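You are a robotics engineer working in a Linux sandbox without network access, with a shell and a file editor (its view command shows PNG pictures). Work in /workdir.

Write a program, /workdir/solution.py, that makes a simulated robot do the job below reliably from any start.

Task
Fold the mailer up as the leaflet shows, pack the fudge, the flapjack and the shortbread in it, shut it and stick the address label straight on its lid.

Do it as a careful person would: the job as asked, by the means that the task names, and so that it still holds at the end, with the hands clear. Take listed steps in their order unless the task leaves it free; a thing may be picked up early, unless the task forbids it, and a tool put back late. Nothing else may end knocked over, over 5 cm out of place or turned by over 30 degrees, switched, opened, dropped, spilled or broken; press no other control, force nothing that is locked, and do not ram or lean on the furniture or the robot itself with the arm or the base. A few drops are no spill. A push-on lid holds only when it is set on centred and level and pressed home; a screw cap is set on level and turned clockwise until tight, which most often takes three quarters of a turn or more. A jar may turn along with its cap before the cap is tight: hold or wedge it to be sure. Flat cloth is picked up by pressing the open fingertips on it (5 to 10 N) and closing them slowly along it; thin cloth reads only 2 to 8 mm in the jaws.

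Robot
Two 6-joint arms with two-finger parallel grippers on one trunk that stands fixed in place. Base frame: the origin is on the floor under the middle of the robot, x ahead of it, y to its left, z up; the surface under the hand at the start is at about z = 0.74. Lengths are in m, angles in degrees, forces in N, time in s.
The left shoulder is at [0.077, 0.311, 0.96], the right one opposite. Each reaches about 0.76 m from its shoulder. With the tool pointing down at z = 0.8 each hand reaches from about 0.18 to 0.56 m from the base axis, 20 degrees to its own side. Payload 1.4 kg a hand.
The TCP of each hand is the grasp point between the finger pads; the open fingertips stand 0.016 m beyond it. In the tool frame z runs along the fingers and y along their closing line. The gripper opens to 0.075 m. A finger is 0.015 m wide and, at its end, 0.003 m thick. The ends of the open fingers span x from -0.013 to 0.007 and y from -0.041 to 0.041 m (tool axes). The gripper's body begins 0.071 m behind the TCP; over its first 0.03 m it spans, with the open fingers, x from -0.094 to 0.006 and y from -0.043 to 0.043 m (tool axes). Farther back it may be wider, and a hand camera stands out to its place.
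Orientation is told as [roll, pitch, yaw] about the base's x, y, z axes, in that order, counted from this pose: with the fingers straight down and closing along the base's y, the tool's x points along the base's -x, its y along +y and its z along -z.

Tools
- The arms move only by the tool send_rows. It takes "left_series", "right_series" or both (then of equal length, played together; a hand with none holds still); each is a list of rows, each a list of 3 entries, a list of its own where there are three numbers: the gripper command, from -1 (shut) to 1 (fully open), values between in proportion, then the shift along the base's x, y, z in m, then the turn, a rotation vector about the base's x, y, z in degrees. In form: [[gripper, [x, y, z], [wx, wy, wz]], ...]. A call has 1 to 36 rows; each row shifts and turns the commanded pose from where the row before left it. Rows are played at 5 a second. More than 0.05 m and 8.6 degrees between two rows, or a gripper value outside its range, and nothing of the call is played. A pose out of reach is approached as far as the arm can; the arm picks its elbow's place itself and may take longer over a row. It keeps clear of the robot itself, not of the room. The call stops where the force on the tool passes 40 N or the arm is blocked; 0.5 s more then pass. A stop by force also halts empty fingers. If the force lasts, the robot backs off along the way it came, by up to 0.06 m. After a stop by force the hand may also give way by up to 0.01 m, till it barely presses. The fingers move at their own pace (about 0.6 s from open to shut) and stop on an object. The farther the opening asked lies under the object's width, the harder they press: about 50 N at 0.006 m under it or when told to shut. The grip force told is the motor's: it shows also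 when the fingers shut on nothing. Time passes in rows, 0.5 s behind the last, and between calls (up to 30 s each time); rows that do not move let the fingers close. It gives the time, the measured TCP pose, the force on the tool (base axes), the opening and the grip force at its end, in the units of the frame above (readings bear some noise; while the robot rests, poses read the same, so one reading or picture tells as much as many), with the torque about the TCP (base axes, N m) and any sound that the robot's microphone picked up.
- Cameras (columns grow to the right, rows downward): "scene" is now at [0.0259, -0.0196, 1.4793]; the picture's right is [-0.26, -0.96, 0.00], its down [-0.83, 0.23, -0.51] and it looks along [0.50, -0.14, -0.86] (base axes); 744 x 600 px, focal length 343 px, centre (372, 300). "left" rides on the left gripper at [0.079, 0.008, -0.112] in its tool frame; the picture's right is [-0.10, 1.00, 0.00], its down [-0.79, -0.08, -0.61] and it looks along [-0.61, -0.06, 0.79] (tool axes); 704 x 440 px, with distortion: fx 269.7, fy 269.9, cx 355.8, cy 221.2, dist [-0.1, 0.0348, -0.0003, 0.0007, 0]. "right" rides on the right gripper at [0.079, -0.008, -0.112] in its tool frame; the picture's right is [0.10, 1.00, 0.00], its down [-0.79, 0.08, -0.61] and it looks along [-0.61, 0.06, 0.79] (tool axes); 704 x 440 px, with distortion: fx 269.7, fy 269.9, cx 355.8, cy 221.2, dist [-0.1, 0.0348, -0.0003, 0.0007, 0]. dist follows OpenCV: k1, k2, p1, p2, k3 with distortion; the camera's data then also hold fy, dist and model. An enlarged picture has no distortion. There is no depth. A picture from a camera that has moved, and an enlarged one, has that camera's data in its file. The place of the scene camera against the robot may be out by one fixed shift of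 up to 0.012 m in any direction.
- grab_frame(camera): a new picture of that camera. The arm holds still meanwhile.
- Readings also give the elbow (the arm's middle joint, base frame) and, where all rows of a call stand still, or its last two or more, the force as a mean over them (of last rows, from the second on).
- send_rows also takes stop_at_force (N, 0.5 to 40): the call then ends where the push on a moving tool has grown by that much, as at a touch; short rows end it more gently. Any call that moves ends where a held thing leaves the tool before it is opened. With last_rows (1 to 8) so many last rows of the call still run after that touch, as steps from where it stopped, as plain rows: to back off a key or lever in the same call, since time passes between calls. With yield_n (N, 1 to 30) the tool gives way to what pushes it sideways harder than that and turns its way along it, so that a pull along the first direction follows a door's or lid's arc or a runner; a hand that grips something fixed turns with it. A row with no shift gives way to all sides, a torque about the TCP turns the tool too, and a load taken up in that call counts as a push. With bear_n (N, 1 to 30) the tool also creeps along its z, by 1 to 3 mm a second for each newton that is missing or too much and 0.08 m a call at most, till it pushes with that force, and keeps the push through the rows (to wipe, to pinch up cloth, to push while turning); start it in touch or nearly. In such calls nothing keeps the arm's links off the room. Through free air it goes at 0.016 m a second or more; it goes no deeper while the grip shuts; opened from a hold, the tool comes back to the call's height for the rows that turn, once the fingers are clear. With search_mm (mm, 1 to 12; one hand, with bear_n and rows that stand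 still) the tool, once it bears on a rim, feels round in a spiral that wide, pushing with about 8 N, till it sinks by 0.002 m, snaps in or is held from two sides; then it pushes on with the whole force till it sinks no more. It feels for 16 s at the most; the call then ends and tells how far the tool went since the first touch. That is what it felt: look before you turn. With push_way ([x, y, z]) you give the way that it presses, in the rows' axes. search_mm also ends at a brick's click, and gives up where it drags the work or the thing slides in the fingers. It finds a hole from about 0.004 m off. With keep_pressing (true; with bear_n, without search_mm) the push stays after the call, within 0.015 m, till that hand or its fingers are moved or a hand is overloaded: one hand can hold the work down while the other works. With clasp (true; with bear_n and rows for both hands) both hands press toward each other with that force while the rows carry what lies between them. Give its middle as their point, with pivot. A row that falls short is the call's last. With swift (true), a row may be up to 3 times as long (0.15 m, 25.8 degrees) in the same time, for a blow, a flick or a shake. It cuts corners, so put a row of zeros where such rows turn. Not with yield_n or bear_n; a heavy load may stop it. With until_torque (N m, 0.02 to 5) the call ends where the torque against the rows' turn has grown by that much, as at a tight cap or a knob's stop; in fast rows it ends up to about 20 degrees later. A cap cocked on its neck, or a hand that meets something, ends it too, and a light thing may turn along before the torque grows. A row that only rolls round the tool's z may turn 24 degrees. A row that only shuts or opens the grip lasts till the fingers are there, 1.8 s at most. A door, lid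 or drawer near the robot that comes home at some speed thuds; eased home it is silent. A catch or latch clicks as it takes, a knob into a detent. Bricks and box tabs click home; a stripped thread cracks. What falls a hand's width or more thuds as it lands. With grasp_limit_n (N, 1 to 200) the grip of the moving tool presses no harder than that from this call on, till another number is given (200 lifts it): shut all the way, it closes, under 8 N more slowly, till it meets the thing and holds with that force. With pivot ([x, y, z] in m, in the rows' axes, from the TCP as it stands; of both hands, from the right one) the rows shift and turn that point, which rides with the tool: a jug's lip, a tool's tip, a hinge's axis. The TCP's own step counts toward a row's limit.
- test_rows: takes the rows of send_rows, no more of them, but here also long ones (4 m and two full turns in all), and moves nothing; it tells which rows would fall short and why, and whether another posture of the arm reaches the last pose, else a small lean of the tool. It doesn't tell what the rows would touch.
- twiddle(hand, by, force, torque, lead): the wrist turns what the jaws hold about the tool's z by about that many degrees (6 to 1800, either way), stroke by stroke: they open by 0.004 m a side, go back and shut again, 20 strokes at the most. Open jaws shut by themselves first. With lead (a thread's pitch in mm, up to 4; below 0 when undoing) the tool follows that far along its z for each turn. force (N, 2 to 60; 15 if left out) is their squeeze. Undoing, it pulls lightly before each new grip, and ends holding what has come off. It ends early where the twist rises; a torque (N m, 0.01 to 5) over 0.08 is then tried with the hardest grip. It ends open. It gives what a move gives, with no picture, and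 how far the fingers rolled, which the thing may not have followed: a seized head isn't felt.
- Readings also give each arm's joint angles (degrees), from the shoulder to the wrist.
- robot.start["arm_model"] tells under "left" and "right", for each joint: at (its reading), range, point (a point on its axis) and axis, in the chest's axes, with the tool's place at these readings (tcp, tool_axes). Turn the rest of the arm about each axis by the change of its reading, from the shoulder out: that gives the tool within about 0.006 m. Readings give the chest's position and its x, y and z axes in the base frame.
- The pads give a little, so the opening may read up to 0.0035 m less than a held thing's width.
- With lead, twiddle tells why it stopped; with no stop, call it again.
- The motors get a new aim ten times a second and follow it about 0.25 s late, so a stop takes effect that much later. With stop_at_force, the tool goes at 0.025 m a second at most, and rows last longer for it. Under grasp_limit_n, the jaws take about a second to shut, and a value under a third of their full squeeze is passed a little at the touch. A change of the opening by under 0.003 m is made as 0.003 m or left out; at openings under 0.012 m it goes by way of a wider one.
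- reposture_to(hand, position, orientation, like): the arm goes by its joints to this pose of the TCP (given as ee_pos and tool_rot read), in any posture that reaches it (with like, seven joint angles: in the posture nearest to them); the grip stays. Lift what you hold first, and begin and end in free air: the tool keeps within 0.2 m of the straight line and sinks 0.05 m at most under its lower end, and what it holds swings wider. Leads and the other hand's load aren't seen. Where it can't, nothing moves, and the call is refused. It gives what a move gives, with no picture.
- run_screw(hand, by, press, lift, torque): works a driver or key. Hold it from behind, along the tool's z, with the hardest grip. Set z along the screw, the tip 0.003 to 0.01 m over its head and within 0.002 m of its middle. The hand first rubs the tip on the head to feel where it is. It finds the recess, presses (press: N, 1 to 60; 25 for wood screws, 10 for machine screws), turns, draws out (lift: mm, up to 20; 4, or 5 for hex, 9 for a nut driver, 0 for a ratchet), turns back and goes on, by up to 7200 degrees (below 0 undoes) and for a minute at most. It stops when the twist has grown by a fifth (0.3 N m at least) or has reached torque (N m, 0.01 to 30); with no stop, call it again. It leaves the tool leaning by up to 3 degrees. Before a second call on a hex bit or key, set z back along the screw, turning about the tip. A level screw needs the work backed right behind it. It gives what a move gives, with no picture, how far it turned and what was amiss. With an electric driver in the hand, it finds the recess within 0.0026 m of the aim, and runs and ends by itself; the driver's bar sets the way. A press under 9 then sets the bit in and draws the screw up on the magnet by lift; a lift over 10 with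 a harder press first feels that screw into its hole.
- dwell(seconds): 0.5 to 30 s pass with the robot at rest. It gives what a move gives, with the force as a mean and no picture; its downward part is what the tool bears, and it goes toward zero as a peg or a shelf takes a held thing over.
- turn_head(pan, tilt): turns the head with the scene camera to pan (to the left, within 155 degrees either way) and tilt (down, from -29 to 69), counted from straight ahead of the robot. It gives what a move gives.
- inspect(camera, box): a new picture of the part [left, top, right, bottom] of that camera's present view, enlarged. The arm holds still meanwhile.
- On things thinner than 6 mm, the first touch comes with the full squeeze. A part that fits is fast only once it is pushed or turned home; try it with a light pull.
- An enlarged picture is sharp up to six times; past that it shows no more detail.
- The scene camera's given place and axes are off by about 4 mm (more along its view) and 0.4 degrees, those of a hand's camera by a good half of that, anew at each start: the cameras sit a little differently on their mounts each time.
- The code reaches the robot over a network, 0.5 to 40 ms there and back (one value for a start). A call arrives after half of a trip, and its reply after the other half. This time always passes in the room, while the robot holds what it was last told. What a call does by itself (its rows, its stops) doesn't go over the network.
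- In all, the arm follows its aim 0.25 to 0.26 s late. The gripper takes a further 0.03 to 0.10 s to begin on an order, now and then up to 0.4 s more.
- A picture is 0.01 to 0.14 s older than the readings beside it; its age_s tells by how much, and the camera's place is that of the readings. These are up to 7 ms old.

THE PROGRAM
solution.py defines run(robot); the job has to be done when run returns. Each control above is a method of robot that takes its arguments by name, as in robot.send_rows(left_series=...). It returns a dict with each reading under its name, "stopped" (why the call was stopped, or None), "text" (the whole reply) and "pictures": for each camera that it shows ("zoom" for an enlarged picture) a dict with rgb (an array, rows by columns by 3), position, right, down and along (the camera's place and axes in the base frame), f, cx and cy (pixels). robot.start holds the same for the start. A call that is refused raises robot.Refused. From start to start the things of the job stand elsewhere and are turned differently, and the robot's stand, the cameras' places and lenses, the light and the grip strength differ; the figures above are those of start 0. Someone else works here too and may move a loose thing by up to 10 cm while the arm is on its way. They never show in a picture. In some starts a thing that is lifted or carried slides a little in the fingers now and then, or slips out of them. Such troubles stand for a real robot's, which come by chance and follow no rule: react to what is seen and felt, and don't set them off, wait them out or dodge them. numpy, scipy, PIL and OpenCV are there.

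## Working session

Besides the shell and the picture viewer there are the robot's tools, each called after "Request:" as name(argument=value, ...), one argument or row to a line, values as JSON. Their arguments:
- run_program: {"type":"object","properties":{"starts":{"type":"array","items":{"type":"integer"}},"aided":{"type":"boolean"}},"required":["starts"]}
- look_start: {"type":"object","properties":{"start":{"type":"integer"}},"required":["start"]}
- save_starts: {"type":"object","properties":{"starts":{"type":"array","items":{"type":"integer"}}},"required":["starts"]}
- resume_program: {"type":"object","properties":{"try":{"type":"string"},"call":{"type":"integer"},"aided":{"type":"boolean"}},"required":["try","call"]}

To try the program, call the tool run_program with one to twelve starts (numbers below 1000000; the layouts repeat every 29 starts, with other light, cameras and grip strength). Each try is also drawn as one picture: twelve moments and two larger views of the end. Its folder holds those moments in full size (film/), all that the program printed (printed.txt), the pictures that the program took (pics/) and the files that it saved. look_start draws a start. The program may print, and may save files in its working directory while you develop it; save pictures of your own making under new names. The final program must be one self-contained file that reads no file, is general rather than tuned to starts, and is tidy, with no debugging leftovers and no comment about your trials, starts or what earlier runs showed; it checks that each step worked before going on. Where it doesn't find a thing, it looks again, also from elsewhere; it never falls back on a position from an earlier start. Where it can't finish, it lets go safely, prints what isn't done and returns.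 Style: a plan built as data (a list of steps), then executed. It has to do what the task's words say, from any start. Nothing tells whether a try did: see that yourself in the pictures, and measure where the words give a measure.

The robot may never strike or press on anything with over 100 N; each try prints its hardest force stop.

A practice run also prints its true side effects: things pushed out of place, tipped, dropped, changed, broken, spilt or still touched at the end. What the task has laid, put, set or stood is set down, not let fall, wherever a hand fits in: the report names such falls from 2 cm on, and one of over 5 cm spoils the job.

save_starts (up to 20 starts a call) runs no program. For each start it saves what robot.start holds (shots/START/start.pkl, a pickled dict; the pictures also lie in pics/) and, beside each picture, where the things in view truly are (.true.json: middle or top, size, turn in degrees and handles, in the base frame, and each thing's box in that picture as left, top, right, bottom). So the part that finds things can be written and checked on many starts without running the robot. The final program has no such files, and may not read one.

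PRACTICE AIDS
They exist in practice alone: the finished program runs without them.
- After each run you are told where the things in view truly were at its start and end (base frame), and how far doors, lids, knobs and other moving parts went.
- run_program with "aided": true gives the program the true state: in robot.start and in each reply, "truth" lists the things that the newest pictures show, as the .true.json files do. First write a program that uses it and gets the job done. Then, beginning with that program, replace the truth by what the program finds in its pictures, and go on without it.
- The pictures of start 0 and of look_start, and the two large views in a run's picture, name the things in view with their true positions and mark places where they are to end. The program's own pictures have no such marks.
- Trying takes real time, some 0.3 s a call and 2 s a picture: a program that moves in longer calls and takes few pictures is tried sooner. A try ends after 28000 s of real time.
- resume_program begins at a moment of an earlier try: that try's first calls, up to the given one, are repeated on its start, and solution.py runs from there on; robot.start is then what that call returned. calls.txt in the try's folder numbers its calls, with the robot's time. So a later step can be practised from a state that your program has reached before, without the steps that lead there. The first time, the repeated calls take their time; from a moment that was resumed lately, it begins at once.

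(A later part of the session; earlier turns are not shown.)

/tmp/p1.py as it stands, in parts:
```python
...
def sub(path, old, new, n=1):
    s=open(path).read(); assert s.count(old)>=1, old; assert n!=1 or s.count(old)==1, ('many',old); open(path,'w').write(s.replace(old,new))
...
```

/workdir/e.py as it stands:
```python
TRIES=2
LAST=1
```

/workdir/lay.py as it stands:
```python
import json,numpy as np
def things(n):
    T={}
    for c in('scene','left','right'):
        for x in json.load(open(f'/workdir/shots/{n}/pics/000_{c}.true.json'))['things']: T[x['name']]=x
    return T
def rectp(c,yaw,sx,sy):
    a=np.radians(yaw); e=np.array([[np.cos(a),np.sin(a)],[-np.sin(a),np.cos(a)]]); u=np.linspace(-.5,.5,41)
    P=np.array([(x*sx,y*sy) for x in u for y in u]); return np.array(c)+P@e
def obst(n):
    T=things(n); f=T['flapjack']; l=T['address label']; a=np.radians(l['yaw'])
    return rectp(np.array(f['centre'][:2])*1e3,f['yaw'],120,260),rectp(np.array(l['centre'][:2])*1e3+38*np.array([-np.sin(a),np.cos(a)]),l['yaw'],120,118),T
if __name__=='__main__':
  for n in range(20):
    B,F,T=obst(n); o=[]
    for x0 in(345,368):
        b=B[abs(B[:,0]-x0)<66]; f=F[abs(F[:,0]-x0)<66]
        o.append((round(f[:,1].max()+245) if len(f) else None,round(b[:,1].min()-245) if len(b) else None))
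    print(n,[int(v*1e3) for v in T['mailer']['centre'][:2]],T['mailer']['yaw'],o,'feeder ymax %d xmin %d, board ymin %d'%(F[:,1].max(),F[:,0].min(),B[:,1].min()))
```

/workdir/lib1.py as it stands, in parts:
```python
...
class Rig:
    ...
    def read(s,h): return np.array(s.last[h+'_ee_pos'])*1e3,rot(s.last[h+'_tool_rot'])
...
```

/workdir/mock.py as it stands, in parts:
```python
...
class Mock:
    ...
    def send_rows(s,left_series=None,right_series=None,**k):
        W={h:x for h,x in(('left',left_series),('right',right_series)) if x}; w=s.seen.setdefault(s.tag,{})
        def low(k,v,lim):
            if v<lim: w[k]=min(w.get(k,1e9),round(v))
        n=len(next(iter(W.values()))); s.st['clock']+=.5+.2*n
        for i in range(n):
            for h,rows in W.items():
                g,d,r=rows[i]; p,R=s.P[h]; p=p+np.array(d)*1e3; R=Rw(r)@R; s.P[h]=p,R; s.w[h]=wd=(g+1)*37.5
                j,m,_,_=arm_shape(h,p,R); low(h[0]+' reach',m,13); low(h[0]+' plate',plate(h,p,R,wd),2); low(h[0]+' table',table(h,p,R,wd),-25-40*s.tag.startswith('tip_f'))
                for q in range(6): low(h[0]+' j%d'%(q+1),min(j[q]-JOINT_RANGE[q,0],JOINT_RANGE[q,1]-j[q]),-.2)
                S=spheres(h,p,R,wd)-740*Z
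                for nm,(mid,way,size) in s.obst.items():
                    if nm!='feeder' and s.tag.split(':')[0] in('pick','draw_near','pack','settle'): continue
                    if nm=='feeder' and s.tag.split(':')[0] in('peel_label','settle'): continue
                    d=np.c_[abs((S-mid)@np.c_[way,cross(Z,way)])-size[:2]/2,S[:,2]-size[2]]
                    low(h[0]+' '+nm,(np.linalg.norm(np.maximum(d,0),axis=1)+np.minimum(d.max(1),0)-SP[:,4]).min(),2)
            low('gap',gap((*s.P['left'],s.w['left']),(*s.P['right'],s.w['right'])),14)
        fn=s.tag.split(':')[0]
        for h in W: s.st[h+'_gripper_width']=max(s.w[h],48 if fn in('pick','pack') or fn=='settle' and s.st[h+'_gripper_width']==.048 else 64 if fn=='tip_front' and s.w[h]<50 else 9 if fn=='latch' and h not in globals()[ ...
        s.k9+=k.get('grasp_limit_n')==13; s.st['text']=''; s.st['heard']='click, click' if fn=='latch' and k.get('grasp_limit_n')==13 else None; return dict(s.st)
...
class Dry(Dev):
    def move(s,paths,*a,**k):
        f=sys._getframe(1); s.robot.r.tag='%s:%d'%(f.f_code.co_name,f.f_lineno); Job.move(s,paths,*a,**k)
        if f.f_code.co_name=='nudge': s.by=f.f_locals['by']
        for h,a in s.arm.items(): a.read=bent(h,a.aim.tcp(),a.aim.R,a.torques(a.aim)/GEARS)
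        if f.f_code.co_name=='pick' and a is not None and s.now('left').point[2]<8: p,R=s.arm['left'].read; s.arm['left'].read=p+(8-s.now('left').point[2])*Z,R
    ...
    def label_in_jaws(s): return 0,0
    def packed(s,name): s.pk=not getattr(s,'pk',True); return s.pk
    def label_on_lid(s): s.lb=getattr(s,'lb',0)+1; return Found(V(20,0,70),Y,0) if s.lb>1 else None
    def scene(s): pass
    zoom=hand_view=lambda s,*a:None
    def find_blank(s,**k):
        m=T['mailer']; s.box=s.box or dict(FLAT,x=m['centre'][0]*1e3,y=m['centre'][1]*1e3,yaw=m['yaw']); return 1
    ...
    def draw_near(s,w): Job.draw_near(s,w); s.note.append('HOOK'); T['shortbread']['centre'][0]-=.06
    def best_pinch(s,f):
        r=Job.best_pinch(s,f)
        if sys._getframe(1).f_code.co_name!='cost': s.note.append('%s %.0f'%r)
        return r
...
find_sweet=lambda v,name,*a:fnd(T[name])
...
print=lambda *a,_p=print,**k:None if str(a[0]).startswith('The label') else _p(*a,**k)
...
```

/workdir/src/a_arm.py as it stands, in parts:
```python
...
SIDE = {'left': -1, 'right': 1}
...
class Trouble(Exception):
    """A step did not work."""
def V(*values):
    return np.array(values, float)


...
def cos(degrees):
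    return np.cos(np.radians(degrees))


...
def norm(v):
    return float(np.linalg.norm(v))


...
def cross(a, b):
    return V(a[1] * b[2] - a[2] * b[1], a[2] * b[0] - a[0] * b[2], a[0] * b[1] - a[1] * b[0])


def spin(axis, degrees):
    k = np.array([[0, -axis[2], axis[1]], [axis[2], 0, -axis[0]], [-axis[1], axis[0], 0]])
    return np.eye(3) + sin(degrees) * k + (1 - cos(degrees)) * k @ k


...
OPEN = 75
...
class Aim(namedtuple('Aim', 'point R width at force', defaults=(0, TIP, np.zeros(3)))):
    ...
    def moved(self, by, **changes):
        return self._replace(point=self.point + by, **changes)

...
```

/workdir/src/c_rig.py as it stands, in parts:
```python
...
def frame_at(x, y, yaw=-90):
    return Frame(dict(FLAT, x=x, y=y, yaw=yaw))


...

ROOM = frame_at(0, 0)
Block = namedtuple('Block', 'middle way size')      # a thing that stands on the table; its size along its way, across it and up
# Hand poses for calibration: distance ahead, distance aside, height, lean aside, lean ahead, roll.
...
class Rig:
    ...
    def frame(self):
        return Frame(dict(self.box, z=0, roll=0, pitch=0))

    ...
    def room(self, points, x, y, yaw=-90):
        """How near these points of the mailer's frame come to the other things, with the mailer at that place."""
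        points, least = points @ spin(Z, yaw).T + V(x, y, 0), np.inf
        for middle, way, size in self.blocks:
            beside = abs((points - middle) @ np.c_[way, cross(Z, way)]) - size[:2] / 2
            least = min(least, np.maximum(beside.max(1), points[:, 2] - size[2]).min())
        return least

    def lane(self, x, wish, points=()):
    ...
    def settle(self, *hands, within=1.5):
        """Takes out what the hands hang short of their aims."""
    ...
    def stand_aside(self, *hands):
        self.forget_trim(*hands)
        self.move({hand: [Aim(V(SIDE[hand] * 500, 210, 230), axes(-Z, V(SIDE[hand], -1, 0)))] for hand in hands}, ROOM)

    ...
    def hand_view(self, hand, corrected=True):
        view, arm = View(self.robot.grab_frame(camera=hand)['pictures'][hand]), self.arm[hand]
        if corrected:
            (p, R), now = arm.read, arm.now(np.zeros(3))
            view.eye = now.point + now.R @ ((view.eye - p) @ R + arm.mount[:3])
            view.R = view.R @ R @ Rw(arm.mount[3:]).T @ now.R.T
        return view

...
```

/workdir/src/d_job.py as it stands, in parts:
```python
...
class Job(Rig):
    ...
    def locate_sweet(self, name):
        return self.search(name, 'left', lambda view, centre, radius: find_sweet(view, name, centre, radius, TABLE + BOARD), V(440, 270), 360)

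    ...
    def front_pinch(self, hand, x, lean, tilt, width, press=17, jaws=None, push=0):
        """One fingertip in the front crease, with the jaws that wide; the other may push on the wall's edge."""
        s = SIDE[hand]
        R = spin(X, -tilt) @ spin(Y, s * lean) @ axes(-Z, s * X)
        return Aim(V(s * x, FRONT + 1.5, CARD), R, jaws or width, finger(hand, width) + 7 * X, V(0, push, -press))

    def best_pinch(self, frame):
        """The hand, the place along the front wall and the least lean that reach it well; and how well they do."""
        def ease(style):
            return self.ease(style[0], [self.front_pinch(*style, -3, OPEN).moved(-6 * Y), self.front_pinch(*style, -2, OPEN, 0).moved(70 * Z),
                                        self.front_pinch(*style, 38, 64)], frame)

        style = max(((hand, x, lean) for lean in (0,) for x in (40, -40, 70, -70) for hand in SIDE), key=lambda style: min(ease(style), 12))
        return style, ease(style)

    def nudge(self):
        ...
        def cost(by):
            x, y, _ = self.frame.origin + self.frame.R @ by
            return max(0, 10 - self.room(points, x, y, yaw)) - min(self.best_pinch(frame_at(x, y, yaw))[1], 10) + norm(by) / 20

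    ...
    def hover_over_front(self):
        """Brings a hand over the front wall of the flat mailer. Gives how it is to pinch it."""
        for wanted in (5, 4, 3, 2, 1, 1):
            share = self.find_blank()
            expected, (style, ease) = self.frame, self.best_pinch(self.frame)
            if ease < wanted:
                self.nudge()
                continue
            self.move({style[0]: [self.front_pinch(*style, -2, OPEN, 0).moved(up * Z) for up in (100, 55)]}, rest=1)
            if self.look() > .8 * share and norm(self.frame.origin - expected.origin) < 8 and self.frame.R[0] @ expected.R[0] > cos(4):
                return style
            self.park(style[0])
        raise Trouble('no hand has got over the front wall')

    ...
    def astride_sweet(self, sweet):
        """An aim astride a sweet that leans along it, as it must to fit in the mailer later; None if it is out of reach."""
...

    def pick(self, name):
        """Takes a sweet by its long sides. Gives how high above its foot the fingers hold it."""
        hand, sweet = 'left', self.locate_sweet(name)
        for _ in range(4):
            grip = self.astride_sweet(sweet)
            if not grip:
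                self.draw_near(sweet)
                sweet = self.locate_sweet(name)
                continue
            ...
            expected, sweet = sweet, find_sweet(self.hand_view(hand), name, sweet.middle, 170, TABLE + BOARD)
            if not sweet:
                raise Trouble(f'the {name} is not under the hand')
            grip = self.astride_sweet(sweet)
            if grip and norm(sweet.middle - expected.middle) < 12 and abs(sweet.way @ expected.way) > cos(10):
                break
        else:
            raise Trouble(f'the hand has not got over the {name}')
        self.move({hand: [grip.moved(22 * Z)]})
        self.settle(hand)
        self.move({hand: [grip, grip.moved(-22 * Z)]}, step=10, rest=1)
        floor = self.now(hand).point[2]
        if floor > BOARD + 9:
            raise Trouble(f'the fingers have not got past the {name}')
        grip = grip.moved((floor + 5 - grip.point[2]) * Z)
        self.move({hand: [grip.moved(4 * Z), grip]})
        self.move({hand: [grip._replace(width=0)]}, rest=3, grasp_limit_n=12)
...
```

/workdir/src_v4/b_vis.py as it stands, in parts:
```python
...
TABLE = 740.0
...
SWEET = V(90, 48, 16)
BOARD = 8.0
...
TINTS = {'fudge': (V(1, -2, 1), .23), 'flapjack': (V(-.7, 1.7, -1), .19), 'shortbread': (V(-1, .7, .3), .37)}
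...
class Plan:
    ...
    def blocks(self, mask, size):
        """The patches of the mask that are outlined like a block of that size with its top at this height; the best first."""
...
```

```bash
cd /workdir && cat /tmp/p1.py; cp -r src src_v5; cat > /tmp/ed.py <<'EOF'
exec(open('/tmp/p1.py').read())
sub(D, '''        """The hand, the place along the front wall and the least lean that reach it well; and how well they do."""
        def ease(style):
            return self.ease(style[0], [self.front_pinch(*style, -3, OPEN).moved(-6 * Y), self.front_pinch(*style, -2, OPEN, 0).moved(70 * Z),
                                        self.front_pinch(*style, 38, 64)], frame)

        style = max(((hand, x, lean) for lean in (0,) for x in (40, -40, 70, -70) for hand in SIDE), key=lambda style: min(ease(style), 12))
        return style, ease(style)
''', '''        """The hand, the place along the front wall and the lean that pinch it best; and their merit, which is ease less lean."""
        def merit(style):
            aims = [self.front_pinch(*style, -3, OPEN).moved(-6 * Y), self.front_pinch(*style, -2, OPEN, 0).moved(70 * Z), self.front_pinch(*style, 38, 64)]
            return min(self.ease(style[0], aims, frame), 10) - style[2] / 5

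        style = max(((hand, x, lean) for lean in (0, 10, 22) for x in (40, -40, 70, -70) for hand in SIDE), key=merit)
        return style, merit(style)
''')
sub(D, "- min(self.best_pinch(frame_at(x, y, yaw))[1], 10) + norm(by) / 20", "- self.best_pinch(frame_at(x, y, yaw))[1] + norm(by) / 20")
sub(D, '''        for wanted in (5, 4, 3, 2, 1, 1):
            share = self.find_blank()
            expected, (style, ease) = self.frame, self.best_pinch(self.frame)
            if ease < wanted:''', '''        for wanted in (5, 2, 0, -1, -2, -3):
            share = self.find_blank()
            expected, (style, merit) = self.frame, self.best_pinch(self.frame)
            if merit < wanted:''')
sub(C, '''        points, least = points @ spin(Z, yaw).T + V(x, y, 0), np.inf
        for middle, way, size in self.blocks:
            beside = abs((points - middle) @ np.c_[way, cross(Z, way)]) - size[:2] / 2
            least = min(least, np.maximum(beside.max(1), points[:, 2] - size[2]).min())
        return least
''', '''        return clearance(points @ spin(Z, yaw).T + V(x, y, 0), self.blocks)
''')
sub(C, '''ROOM = frame_at(0, 0)
''', '''def clearance(points, blocks):
    """How near these points, with z counted from the table, come to those blocks."""
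    least = np.inf
    for middle, way, size in blocks:
        beside = abs((points - middle) @ np.c_[way, cross(Z, way)]) - size[:2] / 2
        least = min(least, np.maximum(beside.max(1), points[:, 2] - size[2]).min())
    return least


ROOM = frame_at(0, 0)
''')
s=open(D).read()
a=s.index("    def pick(self, name):"); b=s.index("        self.move({hand: [grip.moved(22 * Z)]})")
s=s[:a]+'''    def turn_away(self, grip, side):
        """Pushes a sweet by one corner, so that it turns away from another that lies too close on that side."""
        along = cross(side, Z) * np.sign(cross(side, Z) @ grip.R[:, 2])
        start = grip.moved(16 * side - 62 * along, width=0)
        self.move({'left': [start.moved(60 * Z), start.moved(25 * Z)]})
        self.settle('left')
        self.move({'left': [start, start.moved(38 * along)]}, step=8, rest=1)
        self.move({'left': [start.moved(25 * along), start.moved(25 * along + 70 * Z)]})
        self.stand_aside('left')

    def hover_over_sweet(self, name):
        """Brings the left hand over a sweet. Gives an aim astride it at which the fingers miss the other sweets."""
        hand, sweet = 'left', self.locate_sweet(name)
        for _ in range(5):
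            grip = self.astride_sweet(sweet)
            if not grip:
                self.draw_near(sweet)
                sweet = self.locate_sweet(name)
                continue
            self.move({hand: [grip.moved(90 * Z), grip.moved(60 * Z)]}, rest=1)
            view, expected = self.hand_view(hand), sweet
            seen = {each: find_sweet(view, each, expected.middle, 170, TABLE + BOARD) for each in TINTS}
            sweet = seen.pop(name)
            if not sweet:
                raise Trouble(f'the {name} is not under the hand')
            grip, across = self.astride_sweet(sweet), cross(sweet.way, Z)
            if not grip or norm(sweet.middle - expected.middle) > 12 or abs(sweet.way @ expected.way) < cos(10):
                continue
            others = [Block(other.middle, other.way, SWEET) for other in seen.values() if other]
            gaps = V(*[clearance(sweet.middle * V(1, 1, 0) + s * SWEET[1] / 2 * across + np.outer((-12, 12), sweet.way), others) for s in (1, -1)])
            if gaps.min() > 8:
                off = np.minimum((gaps - 3) / 2, 12)
                return grip.moved((off[0] - off[1]) / 2 * across @ self.frame.R, width=SWEET[1] + off.sum())
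            self.turn_away(grip, (1, -1)[gaps.argmin()] * across @ self.frame.R)
            sweet = self.locate_sweet(name)
        raise Trouble(f'the hand has not got over the {name}')

    def pick(self, name):
        """Takes a sweet by its long sides. Gives how high above its foot the fingers hold it."""
        hand, grip = 'left', self.hover_over_sweet(name)
'''+s[b:]
open(D,'w').write(s)
EOF
python3 /tmp/ed.py && sed -i "s/not in('pick','draw_near','pack','settle')/XX/; s/in('pick','draw_near','pack','settle')/in('pick','draw_near','pack','settle','hover_over_sweet')/" mock.py && echo "TRIES=3" > e.py && ./mk && ./mall 300
```

```text
import re
def sub(path, old, new, n=1):
    s=open(path).read(); assert s.count(old)>=1, old; assert n!=1 or s.count(old)==1, ('many',old); open(path,'w').write(s.replace(old,new))
A,C,D='src/a_arm.py','src/c_rig.py','src/d_job.py'
0 513s ('left', 40, 22) 6; grip('right', 70, 10, 25); 02 y-72; 04 y-72; 05 y-72; 08 y0; 11 y-32
1 506s ('right', 70, 10) 8; grip('right', 70, 10, 25); room 33/-6/-6; 02 y4; room -6/-6/11; room 11/-6/-6; room -6/-6/7; 04 y-24; 05 y-24; 08 y28; 11 y12
2 528s ('right', -40, 22) 3; NUDGE[  0. -30.] room38; ('right', 70, 0) 9; grip('right', 70, 10, 25); 02 y-112; 04 y-112; 05 y-116; 08 y0; 11 y-60
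3 522s ('left', -40, 10) 5; NUDGE[ 0. 40.] room15; ('left', 40, 0) 10; grip('right', 70, 10, 25); 02 y-60; 04 y-60; 05 y-60; 08 y16; 11 y32
Trying to pack the shortbread: the hand has not got over the shortbread.
4 557s ('left', 70, 0) 10; grip('right', 70, 10, 25); 02 y-52; 04 y-52; 05 y-52; 08 y0; 11 y4; HOOK; HOOK
     turn_away:1333 l sweets=-5
5 518s ('right', -40, 0) 10; grip('right', 70, 10, 25); 02 y-140; 04 y-140; 05 y-140; 08 y0; 11 y-60
     set_back:1164 l sweets=-5
6 510s ('left', 40, 0) 9; grip('right', 70, 10, 25); 02 y-24; 04 y-28; 05 y-28; 08 y56; 11 y8
     set_back:1164 l sweets=-1
7 529s ('right', -70, 0) 4; NUDGE[12. 40.] room12; ('right', 40, 0) 10; grip('right', 70, 10, 25); 02 y-144; 04 y-144; 05 y-144; 08 y-12; 11 y-60
     set_back:1164 l sweets=-11 l board=0
8 528s ('left', -70, 0) -14; NUDGE[ 0. 60.] room35; ('left', 70, 10) 8; grip('right', 70, 10, 25); 02 y-48; 04 y-48; 05 y-48; 08 y32; 11 y32
9 505s ('right', 40, 0) 10; grip('right', 70, 10, 25); 02 y-72; 04 y-72; 05 y-72; 08 y-0; 11 y8
10 522s ('right', 40, 0) -7; NUDGE[12. 40.] room16; ('right', 40, 10) 8; grip('right', 70, 10, 25); 02 y-4; 04 y-0; 05 y-0; 08 y76; 11 y40
11 522s ('left', 40, 0) -14; NUDGE[12. 40.] room27; ('right', 70, 0) 8; grip('right', 70, 10, 25); 02 y-80; 04 y-80; 05 y-80; 08 y0; 11 y-28
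     set_back:1164 l sweets=1
12 511s ('left', 70, 0) 10; grip('right', 70, 10, 25); 02 y-68; 04 y-68; 05 y-68; 08 y12; 11 y12
13 512s ('left', 70, 10) 8; grip('right', 70, 10, 25); 02 y-64; 04 y-64; 05 y-64; 08 y16; 11 y-4
14 508s ('right', 40, 0) 10; grip('right', 70, 10, 25); 02 y-108; 04 y-108; 05 y-108; 08 y0; 11 y-56
     set_back:1164 l sweets=-3
15 526s ('right', 70, 22) -15; NUDGE[ 0. 60.] room46; ('right', 70, 0) 7; grip('right', 70, 10, 25); 02 y-100; 04 y-100; 05 y-104; 08 y0; 11 y-60
     set_back:1164 l sweets=-2
16 531s ('right', -70, 10) 6; grip('left', 70, 10, 25); 02 y84; 04 y88; 05 y84; 08 y160; 11 y40
     slide:1105 r feeder=-6 | release_front:1080 r feeder=-6 | lift_lid:1536 r feeder=1
17 527s ('right', -40, 10) -3; NUDGE[12. 40.] room44; ('right', 70, 0) 10; grip('right', 70, 10, 25); 02 y-12; 04 y-12; 05 y-12; 08 y68; 11 y40
18 527s ('left', 40, 0) -6; NUDGE[ 0. 40.] room29; ('left', 70, 10) 8; grip('right', 70, 10, 25); 02 y-72; 04 y-72; 05 y-72; 08 y-0; 11 y16
19 514s ('right', 70, 10) 8; grip('right', 70, 10, 25); 02 y-76; 04 y-76; 05 y-84; 08 y0; 11 y-44
     set_back:1164 l sweets=2
```

```bash
cd /workdir && python3 - <<'EOF'
s=open('mock.py').read()
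s=s.replace("def packed(s,name): s.pk=not getattr(s,'pk',True); return s.pk","def packed(s,name):\n        s.pk=not getattr(s,'pk',True)\n        if s.pk: T[name]['centre']=[2,2,.756]\n        return s.pk")
open('mock.py','w').write(s)
EOF
python3 mock.py 4 1 | cut -c1-300; python3 - <<'EOF'
import sys; sys.path.insert(0,'/workdir')
from lay import things
for n in range(20):
    T=things(n); print(n, *['%s(%d %d|%d)'%(k[:4],T[k]['centre'][0]*1e3,T[k]['centre'][1]*1e3,T[k]['yaw']) for k in ('mailer','fudge','flapjack','shortbread','address label')])
EOF
```

```text
4 541s ('left', 70, 0) 10; grip('right', 70, 10, 25); 02 y-52; 04 y-52; 05 y-52; 08 y0; 11 y4; HOOK; HOOK
1 506s ('right', 70, 10) 8; grip('right', 70, 10, 25); room 33/-6/-6; 02 y4; room -6/-6/11; room 11/-6/-6; room -6/-6/7; 04 y-24; 05 y-24; 08 y28; 11 y12
0 mail(452 -91|-61) fudg(386 269|-99) flap(472 259|-96) shor(559 250|-93) addr(478 -478|-63)
1 mail(474 14|-123) fudg(406 292|-75) flap(488 319|-72) shor(571 347|-69) addr(451 -290|-111)
2 mail(441 -147|-88) fudg(406 218|-101) flap(493 206|-98) shor(579 194|-95) addr(461 -510|-57)
3 mail(343 -25|-63) fudg(314 377|-116) flap(394 344|-113) shor(475 311|-110) addr(383 -383|-89)
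4 mail(440 -2|-61) fudg(502 286|-84) flap(588 300|-81) shor(674 313|-78) addr(478 -372|-72)
5 mail(383 -176|-106) fudg(341 196|-85) flap(428 209|-82) shor(514 221|-79) addr(402 -502|-90)
6 mail(367 -17|-59) fudg(294 298|-96) flap(381 294|-93) shor(468 290|-90) addr(362 -362|-74)
7 mail(361 -134|-96) fudg(312 199|-107) flap(396 178|-104) shor(481 157|-101) addr(389 -547|-72)
8 mail(342 -12|-87) fudg(237 314|-86) flap(323 325|-83) shor(409 336|-80) addr(349 -407|-64)
9 mail(391 -34|-115) fudg(369 288|-83) flap(455 303|-80) shor(540 319|-77) addr(441 -409|-96)
10 mail(353 26|-94) fudg(323 333|-92) flap(410 334|-89) shor(497 336|-86) addr(333 -325|-107)
11 mail(342 -106|-85) fudg(335 254|-86) flap(422 264|-83) shor(508 275|-80) addr(362 -491|-59)
12 mail(430 -20|-58) fudg(382 293|-93) flap(469 293|-90) shor(556 293|-87) addr(423 -392|-103)
13 mail(420 -96|-61) fudg(394 278|-87) flap(480 288|-84) shor(567 297|-81) addr(411 -391|-116)
14 mail(387 -96|-108) fudg(481 236|91) flap(394 230|94) shor(308 223|97) addr(400 -490|-102)
15 mail(335 -140|-68) fudg(307 240|-99) flap(394 231|-96) shor(480 221|-93) addr(329 -490|-80)
16 mail(325 14|-120) fudg(275 421|-94) flap(362 419|-91) shor(449 417|-88) addr(327 -280|-55)
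17 mail(357 38|-105) fudg(573 343|74) flap(488 363|77) shor(403 382|80) addr(390 -333|-91)
18 mail(356 -34|-85) fudg(351 298|-84) flap(437 311|-81) shor(523 324|-78) addr(333 -431|-97)
19 mail(400 -84|-85) fudg(374 257|-100) flap(460 247|-97) shor(547 237|-94) addr(432 -418|-95)
```

Request:
run_program(
  starts=[12,13,14,4],
  aided=true,
)

```text
start 12: the program ran to its end; ended at 656 s after 390 calls; force stops 0; side effects: none; picture: runs/093_start12/film.png
truly, at the start (base frame, m): mailer middle [0.43, -0.02, 0.741], turned -58.0 degrees; fudge middle [0.382, 0.293, 0.756], turned -93.0 degrees; mailer inside top [0.433, -0.017, 0.743], turned -58.0 degrees; flapjack middle [0.469, 0.293, 0.756], turned -90.0 degrees; shortbread middle [0.556, 0.293, 0.756], turned -87.0 degrees; address label middle [0.423, -0.392, 0.815], turned -103.0 degrees; mailer front wall middle [0.348, -0.07, 0.741], turned to 0.0 degrees (shut 90.0, open 0.0); mailer right front ear middle [0.414, -0.174, 0.741], turned to -0.0 degrees (shut 90.0, open 0.0); mailer left front ear middle [0.285, 0.035, 0.741], turned to -0.0 degrees (shut 90.0, open 0.0); mailer right outer wall middle [0.5, -0.133, 0.741], turned to 0.0 degrees (shut 90.0, open 0.0); mailer left outer wall middle [0.36, 0.094, 0.741], turned to 0.0 degrees (shut 90.0, open 0.0); orange t-shirt middle [0.371, 0.511, 0.751], its own corners (two of the hem, then the upper outer ends) [[0.49, 0.535, 0.753], [0.488, 0.47, 0.749], [0.402, 0.441, 0.749], [0.403, 0.584, 0.751]], the middle of its top edge [0.496, 0.514, 0.748], 27% lying open; mailer right wall top middle [0.519, -0.165, 0.741], turned to 0.0 degrees (shut 90.0, open 0.0); mailer left wall top middle [0.34, 0.126, 0.741],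 turned to 0.0 degrees (shut 90.0, open 0.0); mailer back wall middle [0.511, 0.031, 0.741], turned to -0.0 degrees (shut 90.0, open 0.0); mailer right inner wall middle [0.539, -0.197, 0.741], turned to 0.0 degrees (shut 90.0, open 0.0)
truly, at the end (base frame, m): mailer middle [0.453, -0.023, 0.741], turned -89.0 degrees; mailer inside top [0.457, -0.023, 0.743], turned -89.0 degrees; shortbread middle [0.452, -0.025, 0.751], turned 0.0 degrees; address label middle [0.452, -0.045, 0.81], turned -89.0 degrees; label feeder middle [0.46, -0.401, 0.777], turned -103.0 degrees; orange t-shirt middle [0.371, 0.511, 0.751], its own corners (two of the hem, then the upper outer ends) [[0.49, 0.535, 0.753], [0.488, 0.47, 0.749], [0.402, 0.441, 0.749], [0.403, 0.584, 0.751]], the middle of its top edge [0.496, 0.514, 0.748], 27% lying open; home bakes board middle [0.469, 0.293, 0.744], turned -90.0 degrees; mailer right wall top middle [0.454, -0.118, 0.811], turned to 82.0 degrees (shut 90.0, open 0.0); mailer right front ear middle [0.42, -0.119, 0.775], turned to 89.6 degrees (shut 90.0, open 0.0); mailer right outer wall middle [0.454, -0.122, 0.776], turned to 89.7 degrees (shut 90.0, open 0.0); mailer right inner wall middle [0.454, -0.115, 0.777], turned to 98.3 degrees (shut 90.0, open 0.0); mailer right lid wing middle [0.455, -0.111, 0.782], turned to 88.1 degrees (shut 90.0, open 0.0); mailer left wall top middle [0.451, 0.072, 0.811], turned to 85.0 degrees (shut 90.0, open 0.0); mailer left front ear middle [0.417, 0.072, 0.775], turned to 89.5 degrees (shut 90.0, open 0.0); mailer left outer wall middle [0.451, 0.075, 0.776], turned to 89.6 degrees (shut 90.0, open 0.0); mailer left inner wall middle [0.452, 0.068, 0.777], turned to 94.3 degrees (shut 90.0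, open 0.0)
truly, parts that move: mailer front wall turns from 90 (shut) to 0 (open) degrees: 0 at the start, -37.2 to 95.6 on the way, 89.3 at the end; mailer right front ear turns from 90 (shut) to 0 (open) degrees: -0 at the start, -0 to 148.5 on the way, 89.6 at the end; mailer left front ear turns from 90 (shut) to 0 (open) degrees: -0 at the start, -0 to 138.4 on the way, 89.5 at the end; mailer right outer wall turns from 90 (shut) to 0 (open) degrees: 0 at the start, -1.8 to 90.3 on the way, 89.7 at the end; mailer left outer wall turns from 90 (shut) to 0 (open) degrees: 0 at the start, -1.8 to 90.3 on the way, 89.6 at the end; mailer right wall top turns from 90 (shut) to 0 (open) degrees: 0 at the start, 0 to 99.5 on the way, 82 at the end; mailer left wall top turns from 90 (shut) to 0 (open) degrees: 0 at the start, 0 to 91.2 on the way, 85 at the end; mailer back wall turns from 90 (shut) to 0 (open) degrees: -0 at the start, -0.1 to 151.1 on the way, 91.1 at the end
The label lies 0.6 degrees off straight.

start 13: the program ran to its end; ended at 676 s after 389 calls; force stops 0; side effects: none; picture: runs/093_start13/film.png
truly, at the start (base frame, m): mailer middle [0.42, -0.096, 0.741], turned -61.0 degrees; fudge middle [0.394, 0.278, 0.756], turned -87.0 degrees; mailer inside top [0.424, -0.094, 0.743], turned -61.0 degrees; flapjack middle [0.48, 0.288, 0.756], turned -84.0 degrees; shortbread middle [0.567, 0.297, 0.756], turned -81.0 degrees; address label middle [0.411, -0.391, 0.815], turned -116.0 degrees; mailer left inner wall middle [0.32, 0.086, 0.741], turned to 0.0 degrees (shut 90.0, open 0.0); label feeder middle [0.446, -0.408, 0.777], turned -116.0 degrees; mailer left wall top middle [0.338, 0.054, 0.741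], turned to 0.0 degrees (shut 90.0, open 0.0); home bakes board middle [0.48, 0.288, 0.744], turned -84.0 degrees; mailer left back ear middle [0.444, 0.057, 0.741], turned to 0.0 degrees (shut 90.0, open 0.0); mailer left outer wall middle [0.356, 0.021, 0.741], turned to 0.0 degrees (shut 90.0, open 0.0); mailer left lid wing middle [0.533, 0.095, 0.741], turned to 0.0 degrees (shut 90.0, open 0.0); mailer right front ear middle [0.396, -0.249, 0.741], turned to -0.0 degrees (shut 90.0, open 0.0); mailer left front ear middle [0.278, -0.034, 0.741], turned to -0.0 degrees (shut 90.0, open 0.0); mailer right inner wall middle [0.52, -0.278, 0.741], turned to 0.0 degrees (shut 90.0, open 0.0)
truly, at the end (base frame, m): mailer middle [0.383, -0.013, 0.741], turned -103.0 degrees; shortbread middle [0.382, -0.014, 0.751], turned -13.0 degrees; address label middle [0.375, -0.036, 0.81], turned -103.0 degrees; label feeder middle [0.446, -0.408, 0.777], turned -116.0 degrees; orange t-shirt middle [0.371, 0.511, 0.751], its own corners (two of the hem, then the upper outer ends) [[0.49, 0.535, 0.753], [0.488, 0.47, 0.749], [0.402, 0.441, 0.749], [0.403, 0.584, 0.751]], the middle of its top edge [0.496, 0.514, 0.748], 27% lying open; home bakes board middle [0.48, 0.288, 0.744], turned -84.0 degrees; mailer right wall top middle [0.362, -0.106, 0.811], turned to 81.3 degrees (shut 90.0, open 0.0); mailer right outer wall middle [0.361, -0.109, 0.776], turned to 89.7 degrees (shut 90.0, open 0.0); mailer right inner wall middle [0.362, -0.102, 0.778], turned to 98.0 degrees (shut 90.0, open 0.0); mailer right front ear middle [0.328, -0.098, 0.775], turned to 89.6 degrees (shut 90.0, open 0.0); mailer right lid wing middle [0.364, -0.099, 0.782], turned to 89.1 degrees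 (shut 90.0, open 0.0); mailer left wall top middle [0.404, 0.08, 0.811], turned to 81.8 degrees (shut 90.0, open 0.0); mailer left front ear middle [0.37, 0.087, 0.775], turned to 89.6 degrees (shut 90.0, open 0.0); mailer left outer wall middle [0.405, 0.083, 0.776], turned to 89.7 degrees (shut 90.0, open 0.0); mailer left inner wall middle [0.403, 0.076, 0.777], turned to 97.6 degrees (shut 90.0, open 0.0); mailer left lid wing middle [0.403, 0.072, 0.782], turned to 89.1 degrees (shut 90.0, open 0.0)
truly, parts that move: mailer left inner wall turns from 90 (shut) to 0 (open) degrees: 0 at the start, 0 to 111 on the way, 97.6 at the end; mailer left wall top turns from 90 (shut) to 0 (open) degrees: 0 at the start, 0 to 98.4 on the way, 81.8 at the end; mailer left back ear turns from 90 (shut) to 0 (open) degrees: 0 at the start, -49.1 to 141 on the way, 89.6 at the end; mailer left outer wall turns from 90 (shut) to 0 (open) degrees: 0 at the start, -1.4 to 90.3 on the way, 89.7 at the end; mailer left lid wing turns from 90 (shut) to 0 (open) degrees: 0 at the start, 0 to 92.9 on the way, 89.1 at the end; mailer right front ear turns from 90 (shut) to 0 (open) degrees: -0 at the start, -0 to 136.6 on the way, 89.6 at the end; mailer left front ear turns from 90 (shut) to 0 (open) degrees: -0 at the start, -0 to 141 on the way, 89.6 at the end; mailer right inner wall turns from 90 (shut) to 0 (open) degrees: 0 at the start, -0.1 to 105.6 on the way, 98 at the end
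The label lies 0.3 degrees off straight.

start 14: the program ran to its end; ended at 664 s after 389 calls; force stops 1, the hardest at 40 N; side effects: none; picture: runs/093_start14/film.png
truly, at the start (base frame, m): mailer middle [0.387, -0.096, 0.741], turned -108.0 degrees; fudge middle [0.481, 0.236, 0.756], turned 91.0 degrees; mailer inside top [0.39, -0.097, 0.743], turned -108.0 degrees; flapjack middle [0.394, 0.23, 0.756], turned 94.0 degrees; shortbread middle [0.308, 0.223, 0.756], turned 97.0 degrees; address label middle [0.4, -0.49, 0.815], turned -102.0 degrees; mailer right outer wall middle [0.346, -0.223, 0.741], turned to 0.0 degrees (shut 90.0, open 0.0); mailer right wall top middle [0.334, -0.259, 0.741], turned to 0.0 degrees (shut 90.0, open 0.0); mailer right back ear middle [0.439, -0.242, 0.741], turned to 0.0 degrees (shut 90.0, open 0.0); mailer right front ear middle [0.259, -0.184, 0.741], turned to -0.0 degrees (shut 90.0, open 0.0); mailer back wall middle [0.478, -0.125, 0.741], turned to -0.0 degrees (shut 90.0, open 0.0); mailer front wall middle [0.295, -0.067, 0.741], turned to 0.0 degrees (shut 90.0, open 0.0); mailer left front ear middle [0.334, 0.05, 0.741], turned to -0.0 degrees (shut 90.0, open 0.0); mailer right inner wall middle [0.323, -0.294, 0.741], turned to 0.0 degrees (shut 90.0, open 0.0); mailer left wall top middle [0.439, 0.067, 0.741], turned to 0.0 degrees (shut 90.0, open 0.0); mailer left outer wall middle [0.427, 0.031, 0.741], turned to 0.0 degrees (shut 90.0, open 0.0)
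truly, at the end (base frame, m): mailer middle [0.451, -0.015, 0.741], turned -88.0 degrees; shortbread middle [0.452, -0.016, 0.751], turned -179.0 degrees; address label middle [0.45, -0.037, 0.81], turned -88.0 degrees; orange t-shirt middle [0.37, 0.411, 0.751], its own corners (two of the hem, then the upper outer ends) [[0.49, 0.435, 0.753], [0.488, 0.37, 0.749], [0.402, 0.341, 0.749], [0.403, 0.484, 0.751]], the middle of its top edge [0.496, 0.414, 0.748], 27% lying open; label feeder middle [0.438, -0.498, 0.777], turned -102.0 degrees; home bakes board middle [0.394, 0.229, 0.744], turned 94.0 degrees; mailer right wall top middle [0.454, -0.11, 0.811], turned to 81.8 degrees (shut 90.0, open 0.0); mailer right front ear middle [0.42, -0.111, 0.775], turned to 89.6 degrees (shut 90.0, open 0.0); mailer right outer wall middle [0.454, -0.113, 0.776], turned to 89.7 degrees (shut 90.0, open 0.0); mailer right inner wall middle [0.454, -0.107, 0.777], turned to 98.0 degrees (shut 90.0, open 0.0); mailer right lid wing middle [0.455, -0.103, 0.782], turned to 88.7 degrees (shut 90.0, open 0.0); mailer right back ear middle [0.488, -0.109, 0.774], turned to 89.6 degrees (shut 90.0, open 0.0); mailer left wall top middle [0.448, 0.08, 0.811], turned to 82.2 degrees (shut 90.0, open 0.0); mailer left front ear middle [0.414, 0.079, 0.775], turned to 89.6 degrees (shut 90.0, open 0.0); mailer left outer wall middle [0.448, 0.083, 0.776], turned to 89.7 degrees (shut 90.0, open 0.0); mailer left inner wall middle [0.448, 0.076, 0.777], turned to 97.2 degrees (shut 90.0, open 0.0)
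truly, parts that move: mailer right outer wall turns from 90 (shut) to 0 (open) degrees: 0 at the start, -1.5 to 90.4 on the way, 89.7 at the end; mailer right wall top turns from 90 (shut) to 0 (open) degrees: 0 at the start, -0.1 to 99.7 on the way, 81.8 at the end; mailer right back ear turns from 90 (shut) to 0 (open) degrees: 0 at the start, -20.3 to 146.4 on the way, 89.6 at the end; mailer right front ear turns from 90 (shut) to 0 (open) degrees: -0 at the start, -0 to 143.1 on the way, 89.6 at the end; mailer back wall turns from 90 (shut) to 0 (open) degrees: -0 at the start, -0.1 to 150.7 on the way, 91.1 at the end; mailer front wall turns from 90 (shut) to 0 (open) degrees: 0 at the start, -35.4 to 91.3 on the way, 89.3 at the end; mailer left front ear turns from 90 (shut) to 0 (open) degrees: -0 at the start, -0 to 142.2 on the way, 89.6 at the end; mailer right inner wall turns from 90 (shut) to 0 (open) degrees: 0 at the start, -0.1 to 109 on the way, 98 at the end
Trying to raise the front wall: the arm was stopped: stopped in row 5 (right hand): the force on the tool passed its limit at 40 N (the readings are from after the stop); the commanded pose is now the measured one.
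The label lies 1.0 degrees off straight.

start 4: the program ran to its end; ended at 749 s after 410 calls; force stops 0; side effects: none; picture: runs/093_start4/film.png
truly, at the start (base frame, m): mailer middle [0.44, -0.002, 0.741], turned -61.0 degrees; fudge middle [0.502, 0.286, 0.756], turned -84.0 degrees; mailer inside top [0.443, 0.0, 0.743], turned -61.0 degrees; flapjack middle [0.588, 0.3, 0.756], turned -81.0 degrees; shortbread middle [0.674, 0.313, 0.756], turned -78.0 degrees; address label middle [0.478, -0.372, 0.815], turned -72.0 degrees; mailer left inner wall middle [0.338, 0.18, 0.741], turned to 0.0 degrees (shut 90.0, open 0.0); mailer left wall top middle [0.356, 0.148, 0.741], turned to 0.0 degrees (shut 90.0, open 0.0); mailer left back ear middle [0.463, 0.151, 0.741], turned to 0.0 degrees (shut 90.0, open 0.0); mailer left outer wall middle [0.375, 0.114, 0.741], turned to 0.0 degrees (shut 90.0, open 0.0); mailer left lid wing middle [0.551, 0.19, 0.741], turned to 0.0 degrees (shut 90.0, open 0.0); label feeder middle [0.514, -0.36, 0.777], turned -72.0 degrees; home bakes board middle [0.588, 0.3, 0.744], turned -81.0 degrees; mailer left front ear middle [0.297, 0.059, 0.741], turned to -0.0 degrees (shut 90.0, open 0.0); orange t-shirt middle [0.42, 0.511, 0.751], its own corners (two of the hem, then the upper outer ends) [[0.54, 0.535, 0.753], [0.538, 0.47, 0.749], [0.452, 0.441, 0.749], [0.453, 0.584, 0.751]], the middle of its top edge [0.545, 0.514, 0.748], 27% lying open; mailer back wall middle [0.524, 0.045, 0.741], turned to -0.0 degrees (shut 90.0, open 0.0)
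truly, at the end (base frame, m): mailer middle [0.453, -0.024, 0.741], turned -89.0 degrees; shortbread middle [0.45, -0.025, 0.751], turned 1.0 degrees; address label middle [0.456, -0.047, 0.81], turned -89.0 degrees; orange t-shirt middle [0.42, 0.511, 0.751], its own corners (two of the hem, then the upper outer ends) [[0.54, 0.535, 0.753], [0.538, 0.47, 0.749], [0.452, 0.441, 0.749], [0.453, 0.584, 0.751]], the middle of its top edge [0.545, 0.514, 0.748], 27% lying open; label feeder middle [0.514, -0.36, 0.777], turned -72.0 degrees; mailer right wall top middle [0.455, -0.12, 0.811], turned to 82.1 degrees (shut 90.0, open 0.0); mailer right front ear middle [0.421, -0.12, 0.775], turned to 89.6 degrees (shut 90.0, open 0.0); mailer right outer wall middle [0.455, -0.123, 0.776], turned to 89.7 degrees (shut 90.0, open 0.0); mailer right inner wall middle [0.455, -0.116, 0.777], turned to 98.2 degrees (shut 90.0, open 0.0); mailer right lid wing middle [0.456, -0.112, 0.782], turned to 88.1 degrees (shut 90.0, open 0.0); mailer left wall top middle [0.451, 0.071, 0.81], turned to 92.1 degrees (shut 90.0, open 0.0); mailer left front ear middle [0.417, 0.07, 0.775], turned to 89.5 degrees (shut 90.0, open 0.0); home bakes board middle [0.588, 0.3, 0.744], turned -81.0 degrees; mailer left outer wall middle [0.451, 0.074, 0.776], turned to 89.6 degrees (shut 90.0, open 0.0); mailer left inner wall middle [0.451, 0.067, 0.776], turned to 87.3 degrees (shut 90.0, open 0.0); mailer left lid wing middle [0.452, 0.063, 0.782], turned to 89.1 degrees (shut 90.0, open 0.0)
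truly, parts that move: mailer left inner wall turns from 90 (shut) to 0 (open) degrees: 0 at the start, 0 to 108.2 on the way, 87.3 at the end; mailer left wall top turns from 90 (shut) to 0 (open) degrees: 0 at the start, 0 to 94.9 on the way, 92.1 at the end; mailer left back ear turns from 90 (shut) to 0 (open) degrees: 0 at the start, -50.1 to 139.4 on the way, 89.6 at the end; mailer left outer wall turns from 90 (shut) to 0 (open) degrees: 0 at the start, -1.5 to 90.3 on the way, 89.6 at the end; mailer left lid wing turns from 90 (shut) to 0 (open) degrees: 0 at the start, 0 to 92.4 on the way, 89.1 at the end; mailer left front ear turns from 90 (shut) to 0 (open) degrees: -0 at the start, -0 to 135.4 on the way, 89.5 at the end; mailer back wall turns from 90 (shut) to 0 (open) degrees: -0 at the start, -0.2 to 152.6 on the way, 91.1 at the end; mailer right front ear turns from 90 (shut) to 0 (open) degrees: -0 at the start, -0 to 144.3 on the way, 89.6 at the end
Trying to draw the mailer near: the front wall is not firmly in the jaws.
Trying to draw the mailer near: the front wall is not firmly in the jaws.
The label lies 0.6 degrees off straight.
```

```bash
cd /workdir && cat lt sm; ./lt 093_start13 | cut -c1-200 | head -70
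```

```text
#!/bin/bash
# lt RUN: the closing steps only
/workdir/lf $1 | awk -v a="== saved ${2:-18}" 'NR==2&&!/cal|fit \(.*\) q/{f=1} index($0,a){f=1} /== saved 19/{print;f=0} f' | sed -E 's/(top|inner)[LR]=[0-9]+ ?//g; s/M\([^)]*\)//; s/\]\[[^]]*\] F/] F/' | cut -c1-130
#!/usr/bin/env python3
"""sm [RUN..]: one line for each step of these runs (default: the newest)"""
import sys,glob,re,os
ds=sorted(glob.glob('/workdir/runs/*'))
ds=[d for d in ds if any(os.path.basename(d).startswith(a) for a in sys.argv[1:])] or ds[-1:]
for d in ds:
    print('#',os.path.basename(d))
    for l in open(d+'/log.txt'):
        if re.match(r'==|!!|GAVE|EXC',l) or 'STOP' in l or 'out of reach' in l or 'thud' in l:
            l=re.sub(r'(fear[LR]|bear[LR]|outer[LR]|top[LR]|inner[LR]|wing[LR]|front|back)=(8[6-9]|9[0-4]) ?','',l.strip()); l=re.sub(r'back~\d*|saved |at call |\[0\.8\d*, 0\.8\d*\]','',l)
            k=re.match(r'== (\d+)',l)
            if k and int(k.group(1))<18: l=re.sub(r'LAB\([^)]*\) ?','',l)
            if k and int(k.group(1)) not in(13,14,18): l=re.sub(r'(fud|fla|sho)\([^)]*\) ?','',l) if int(k.group(1)) not in (10,11,12) else l
            print(' ',l[:230])
== saved 18 at call 308 539s  flap=52 lid=35 
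 fit (447.1 -25.4|-91.2) lid=63 flap=52 q0.64 flap~6.3
 fit (447.0 -25.3|-91.1) lid=63 flap=56 q0.64 flap~6.2
 fit (447.1 -24.9|-91.0) lid=37 flap=52 q0.79 
 fit (447.1 -24.9|-91.0) lid=37 flap=52 q0.79 
310 542s pin_mailer:1518 l [0.8 -0.2 1.4] F[-1 1 4] w0.0/44  lid=35 flap=52 
314 547s pin_mailer:1520 l [-1.9 1.2 -1.1] F[-1 -5 15] w0.0/43  lid=34 flap=52 
315 549s tuck_flap:1567 r [0.6 2 -0.8] F[-3 5 3] w60.1/0  flap=52 lid=34 
319 553s tuck_flap:1569 r [-1.3 0.5 1.5] F[-3 6 2] w60.1/0  flap=53 lid=34 
320 555s tuck_flap:1571 r [-1.1 1.7 -0.2] F[0 0 3] w60.1/0  flap=69 lid=40 
321 557s tuck_flap:1571 r [0.1 1.7 3.7] F[-3 7 4] w60.2/1  flap=80 lid=46 
322 558s tuck_flap:1571 r [1.2 1.2 4.9] F[0 -1 3] w60.2/1  flap=92 lid=47 
323 559s tuck_flap:1571 r [1.6 0.1 5.1] F[1 -3 3] w60.2/1  flap=100 lid=48 
 bracketed 46 104 ff [0 3.3 -2.8]
324 560s tuck_flap:1582 r [2.1 0.7 4.4] F[1 -4 2] w60.2/1  flap=106 lid=48 
 bracketed 45 109 ff [0 4.3 -2.8]
325 561s tuck_flap:1582 r [2 4.7 2.5] F[-1 0 3] w60.2/1  flap=113 lid=50 
 bracketed 49 115 ff [-0 3.2 -3.8]
326 563s tuck_flap:1582 r [0.7 4.4 3.1] F[0 0 4] w60.3/2  flap=113 lid=54 
 bracketed 54 115 ff [-0 1.8 -4.8]
327 564s tuck_flap:1582 r [-0.4 3.1 1.8] F[0 -1 6] w60.5/3  flap=112 lid=61 
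 bracketed 60 114 ff [0 0.4 -5.8]
328 565s tuck_flap:1582 r [-1.4 -0.5 -3 ] F[-2 2 4] w60.6/4  flap=108 lid=69 
 bracketed 68 110 ff [-0 -0.8 -6.8]
329 566s tuck_flap:1586 r [0 0.8 -1.6] F[-4 4 1] w67.7/0  flap=103 lid=68 
330 567s tuck_flap:1586 r [-0.1 3 0.7] F[0 -1 4] w74.7/0  flap=103 lid=68 
331 568s tuck_flap:1586 r [-0.6 1.3 -4 ] F[-3 4 4] w74.7/0  lid=80 flap=98 
332 570s unpin_mailer:1527 l [-0.2 -0.2 -7.1] F[0 0 -2] w0.0/44  lid=80 flap=98 
333 571s tuck_flap:1588 r [0.2 1.6 -3.7] F[0 -2 8] w74.7/0  lid=91 flap=88 
334 wait 10  lid=91 flap=88 
335 583s tuck_flap:1591 r [0.5 0.6 -1.7] F[2 -1 -3] w74.7/0  lid=91 flap=88 
 fit (446.0 -26.0|-91.3) lid=96 flap=88 q0.80 flap~4.0
 fit (445.8 -26.0|-91.2) lid=93 flap=90 q0.80 flap~4.0
 fit (444.6 -25.3|-91.0) lid=69 flap=56 q0.63 flap~3.5
 fit (445.9 -25.5|-91.2) lid=53 flap=59 q0.65 flap~3.5
 fit (446.7 -25.4|-90.9) lid=38 flap=65 q0.67 flap~3.1
 fit (446.6 -25.1|-90.8) lid=38 flap=52 q0.67 flap~2.9
== saved 19 at call 337 586s  
```

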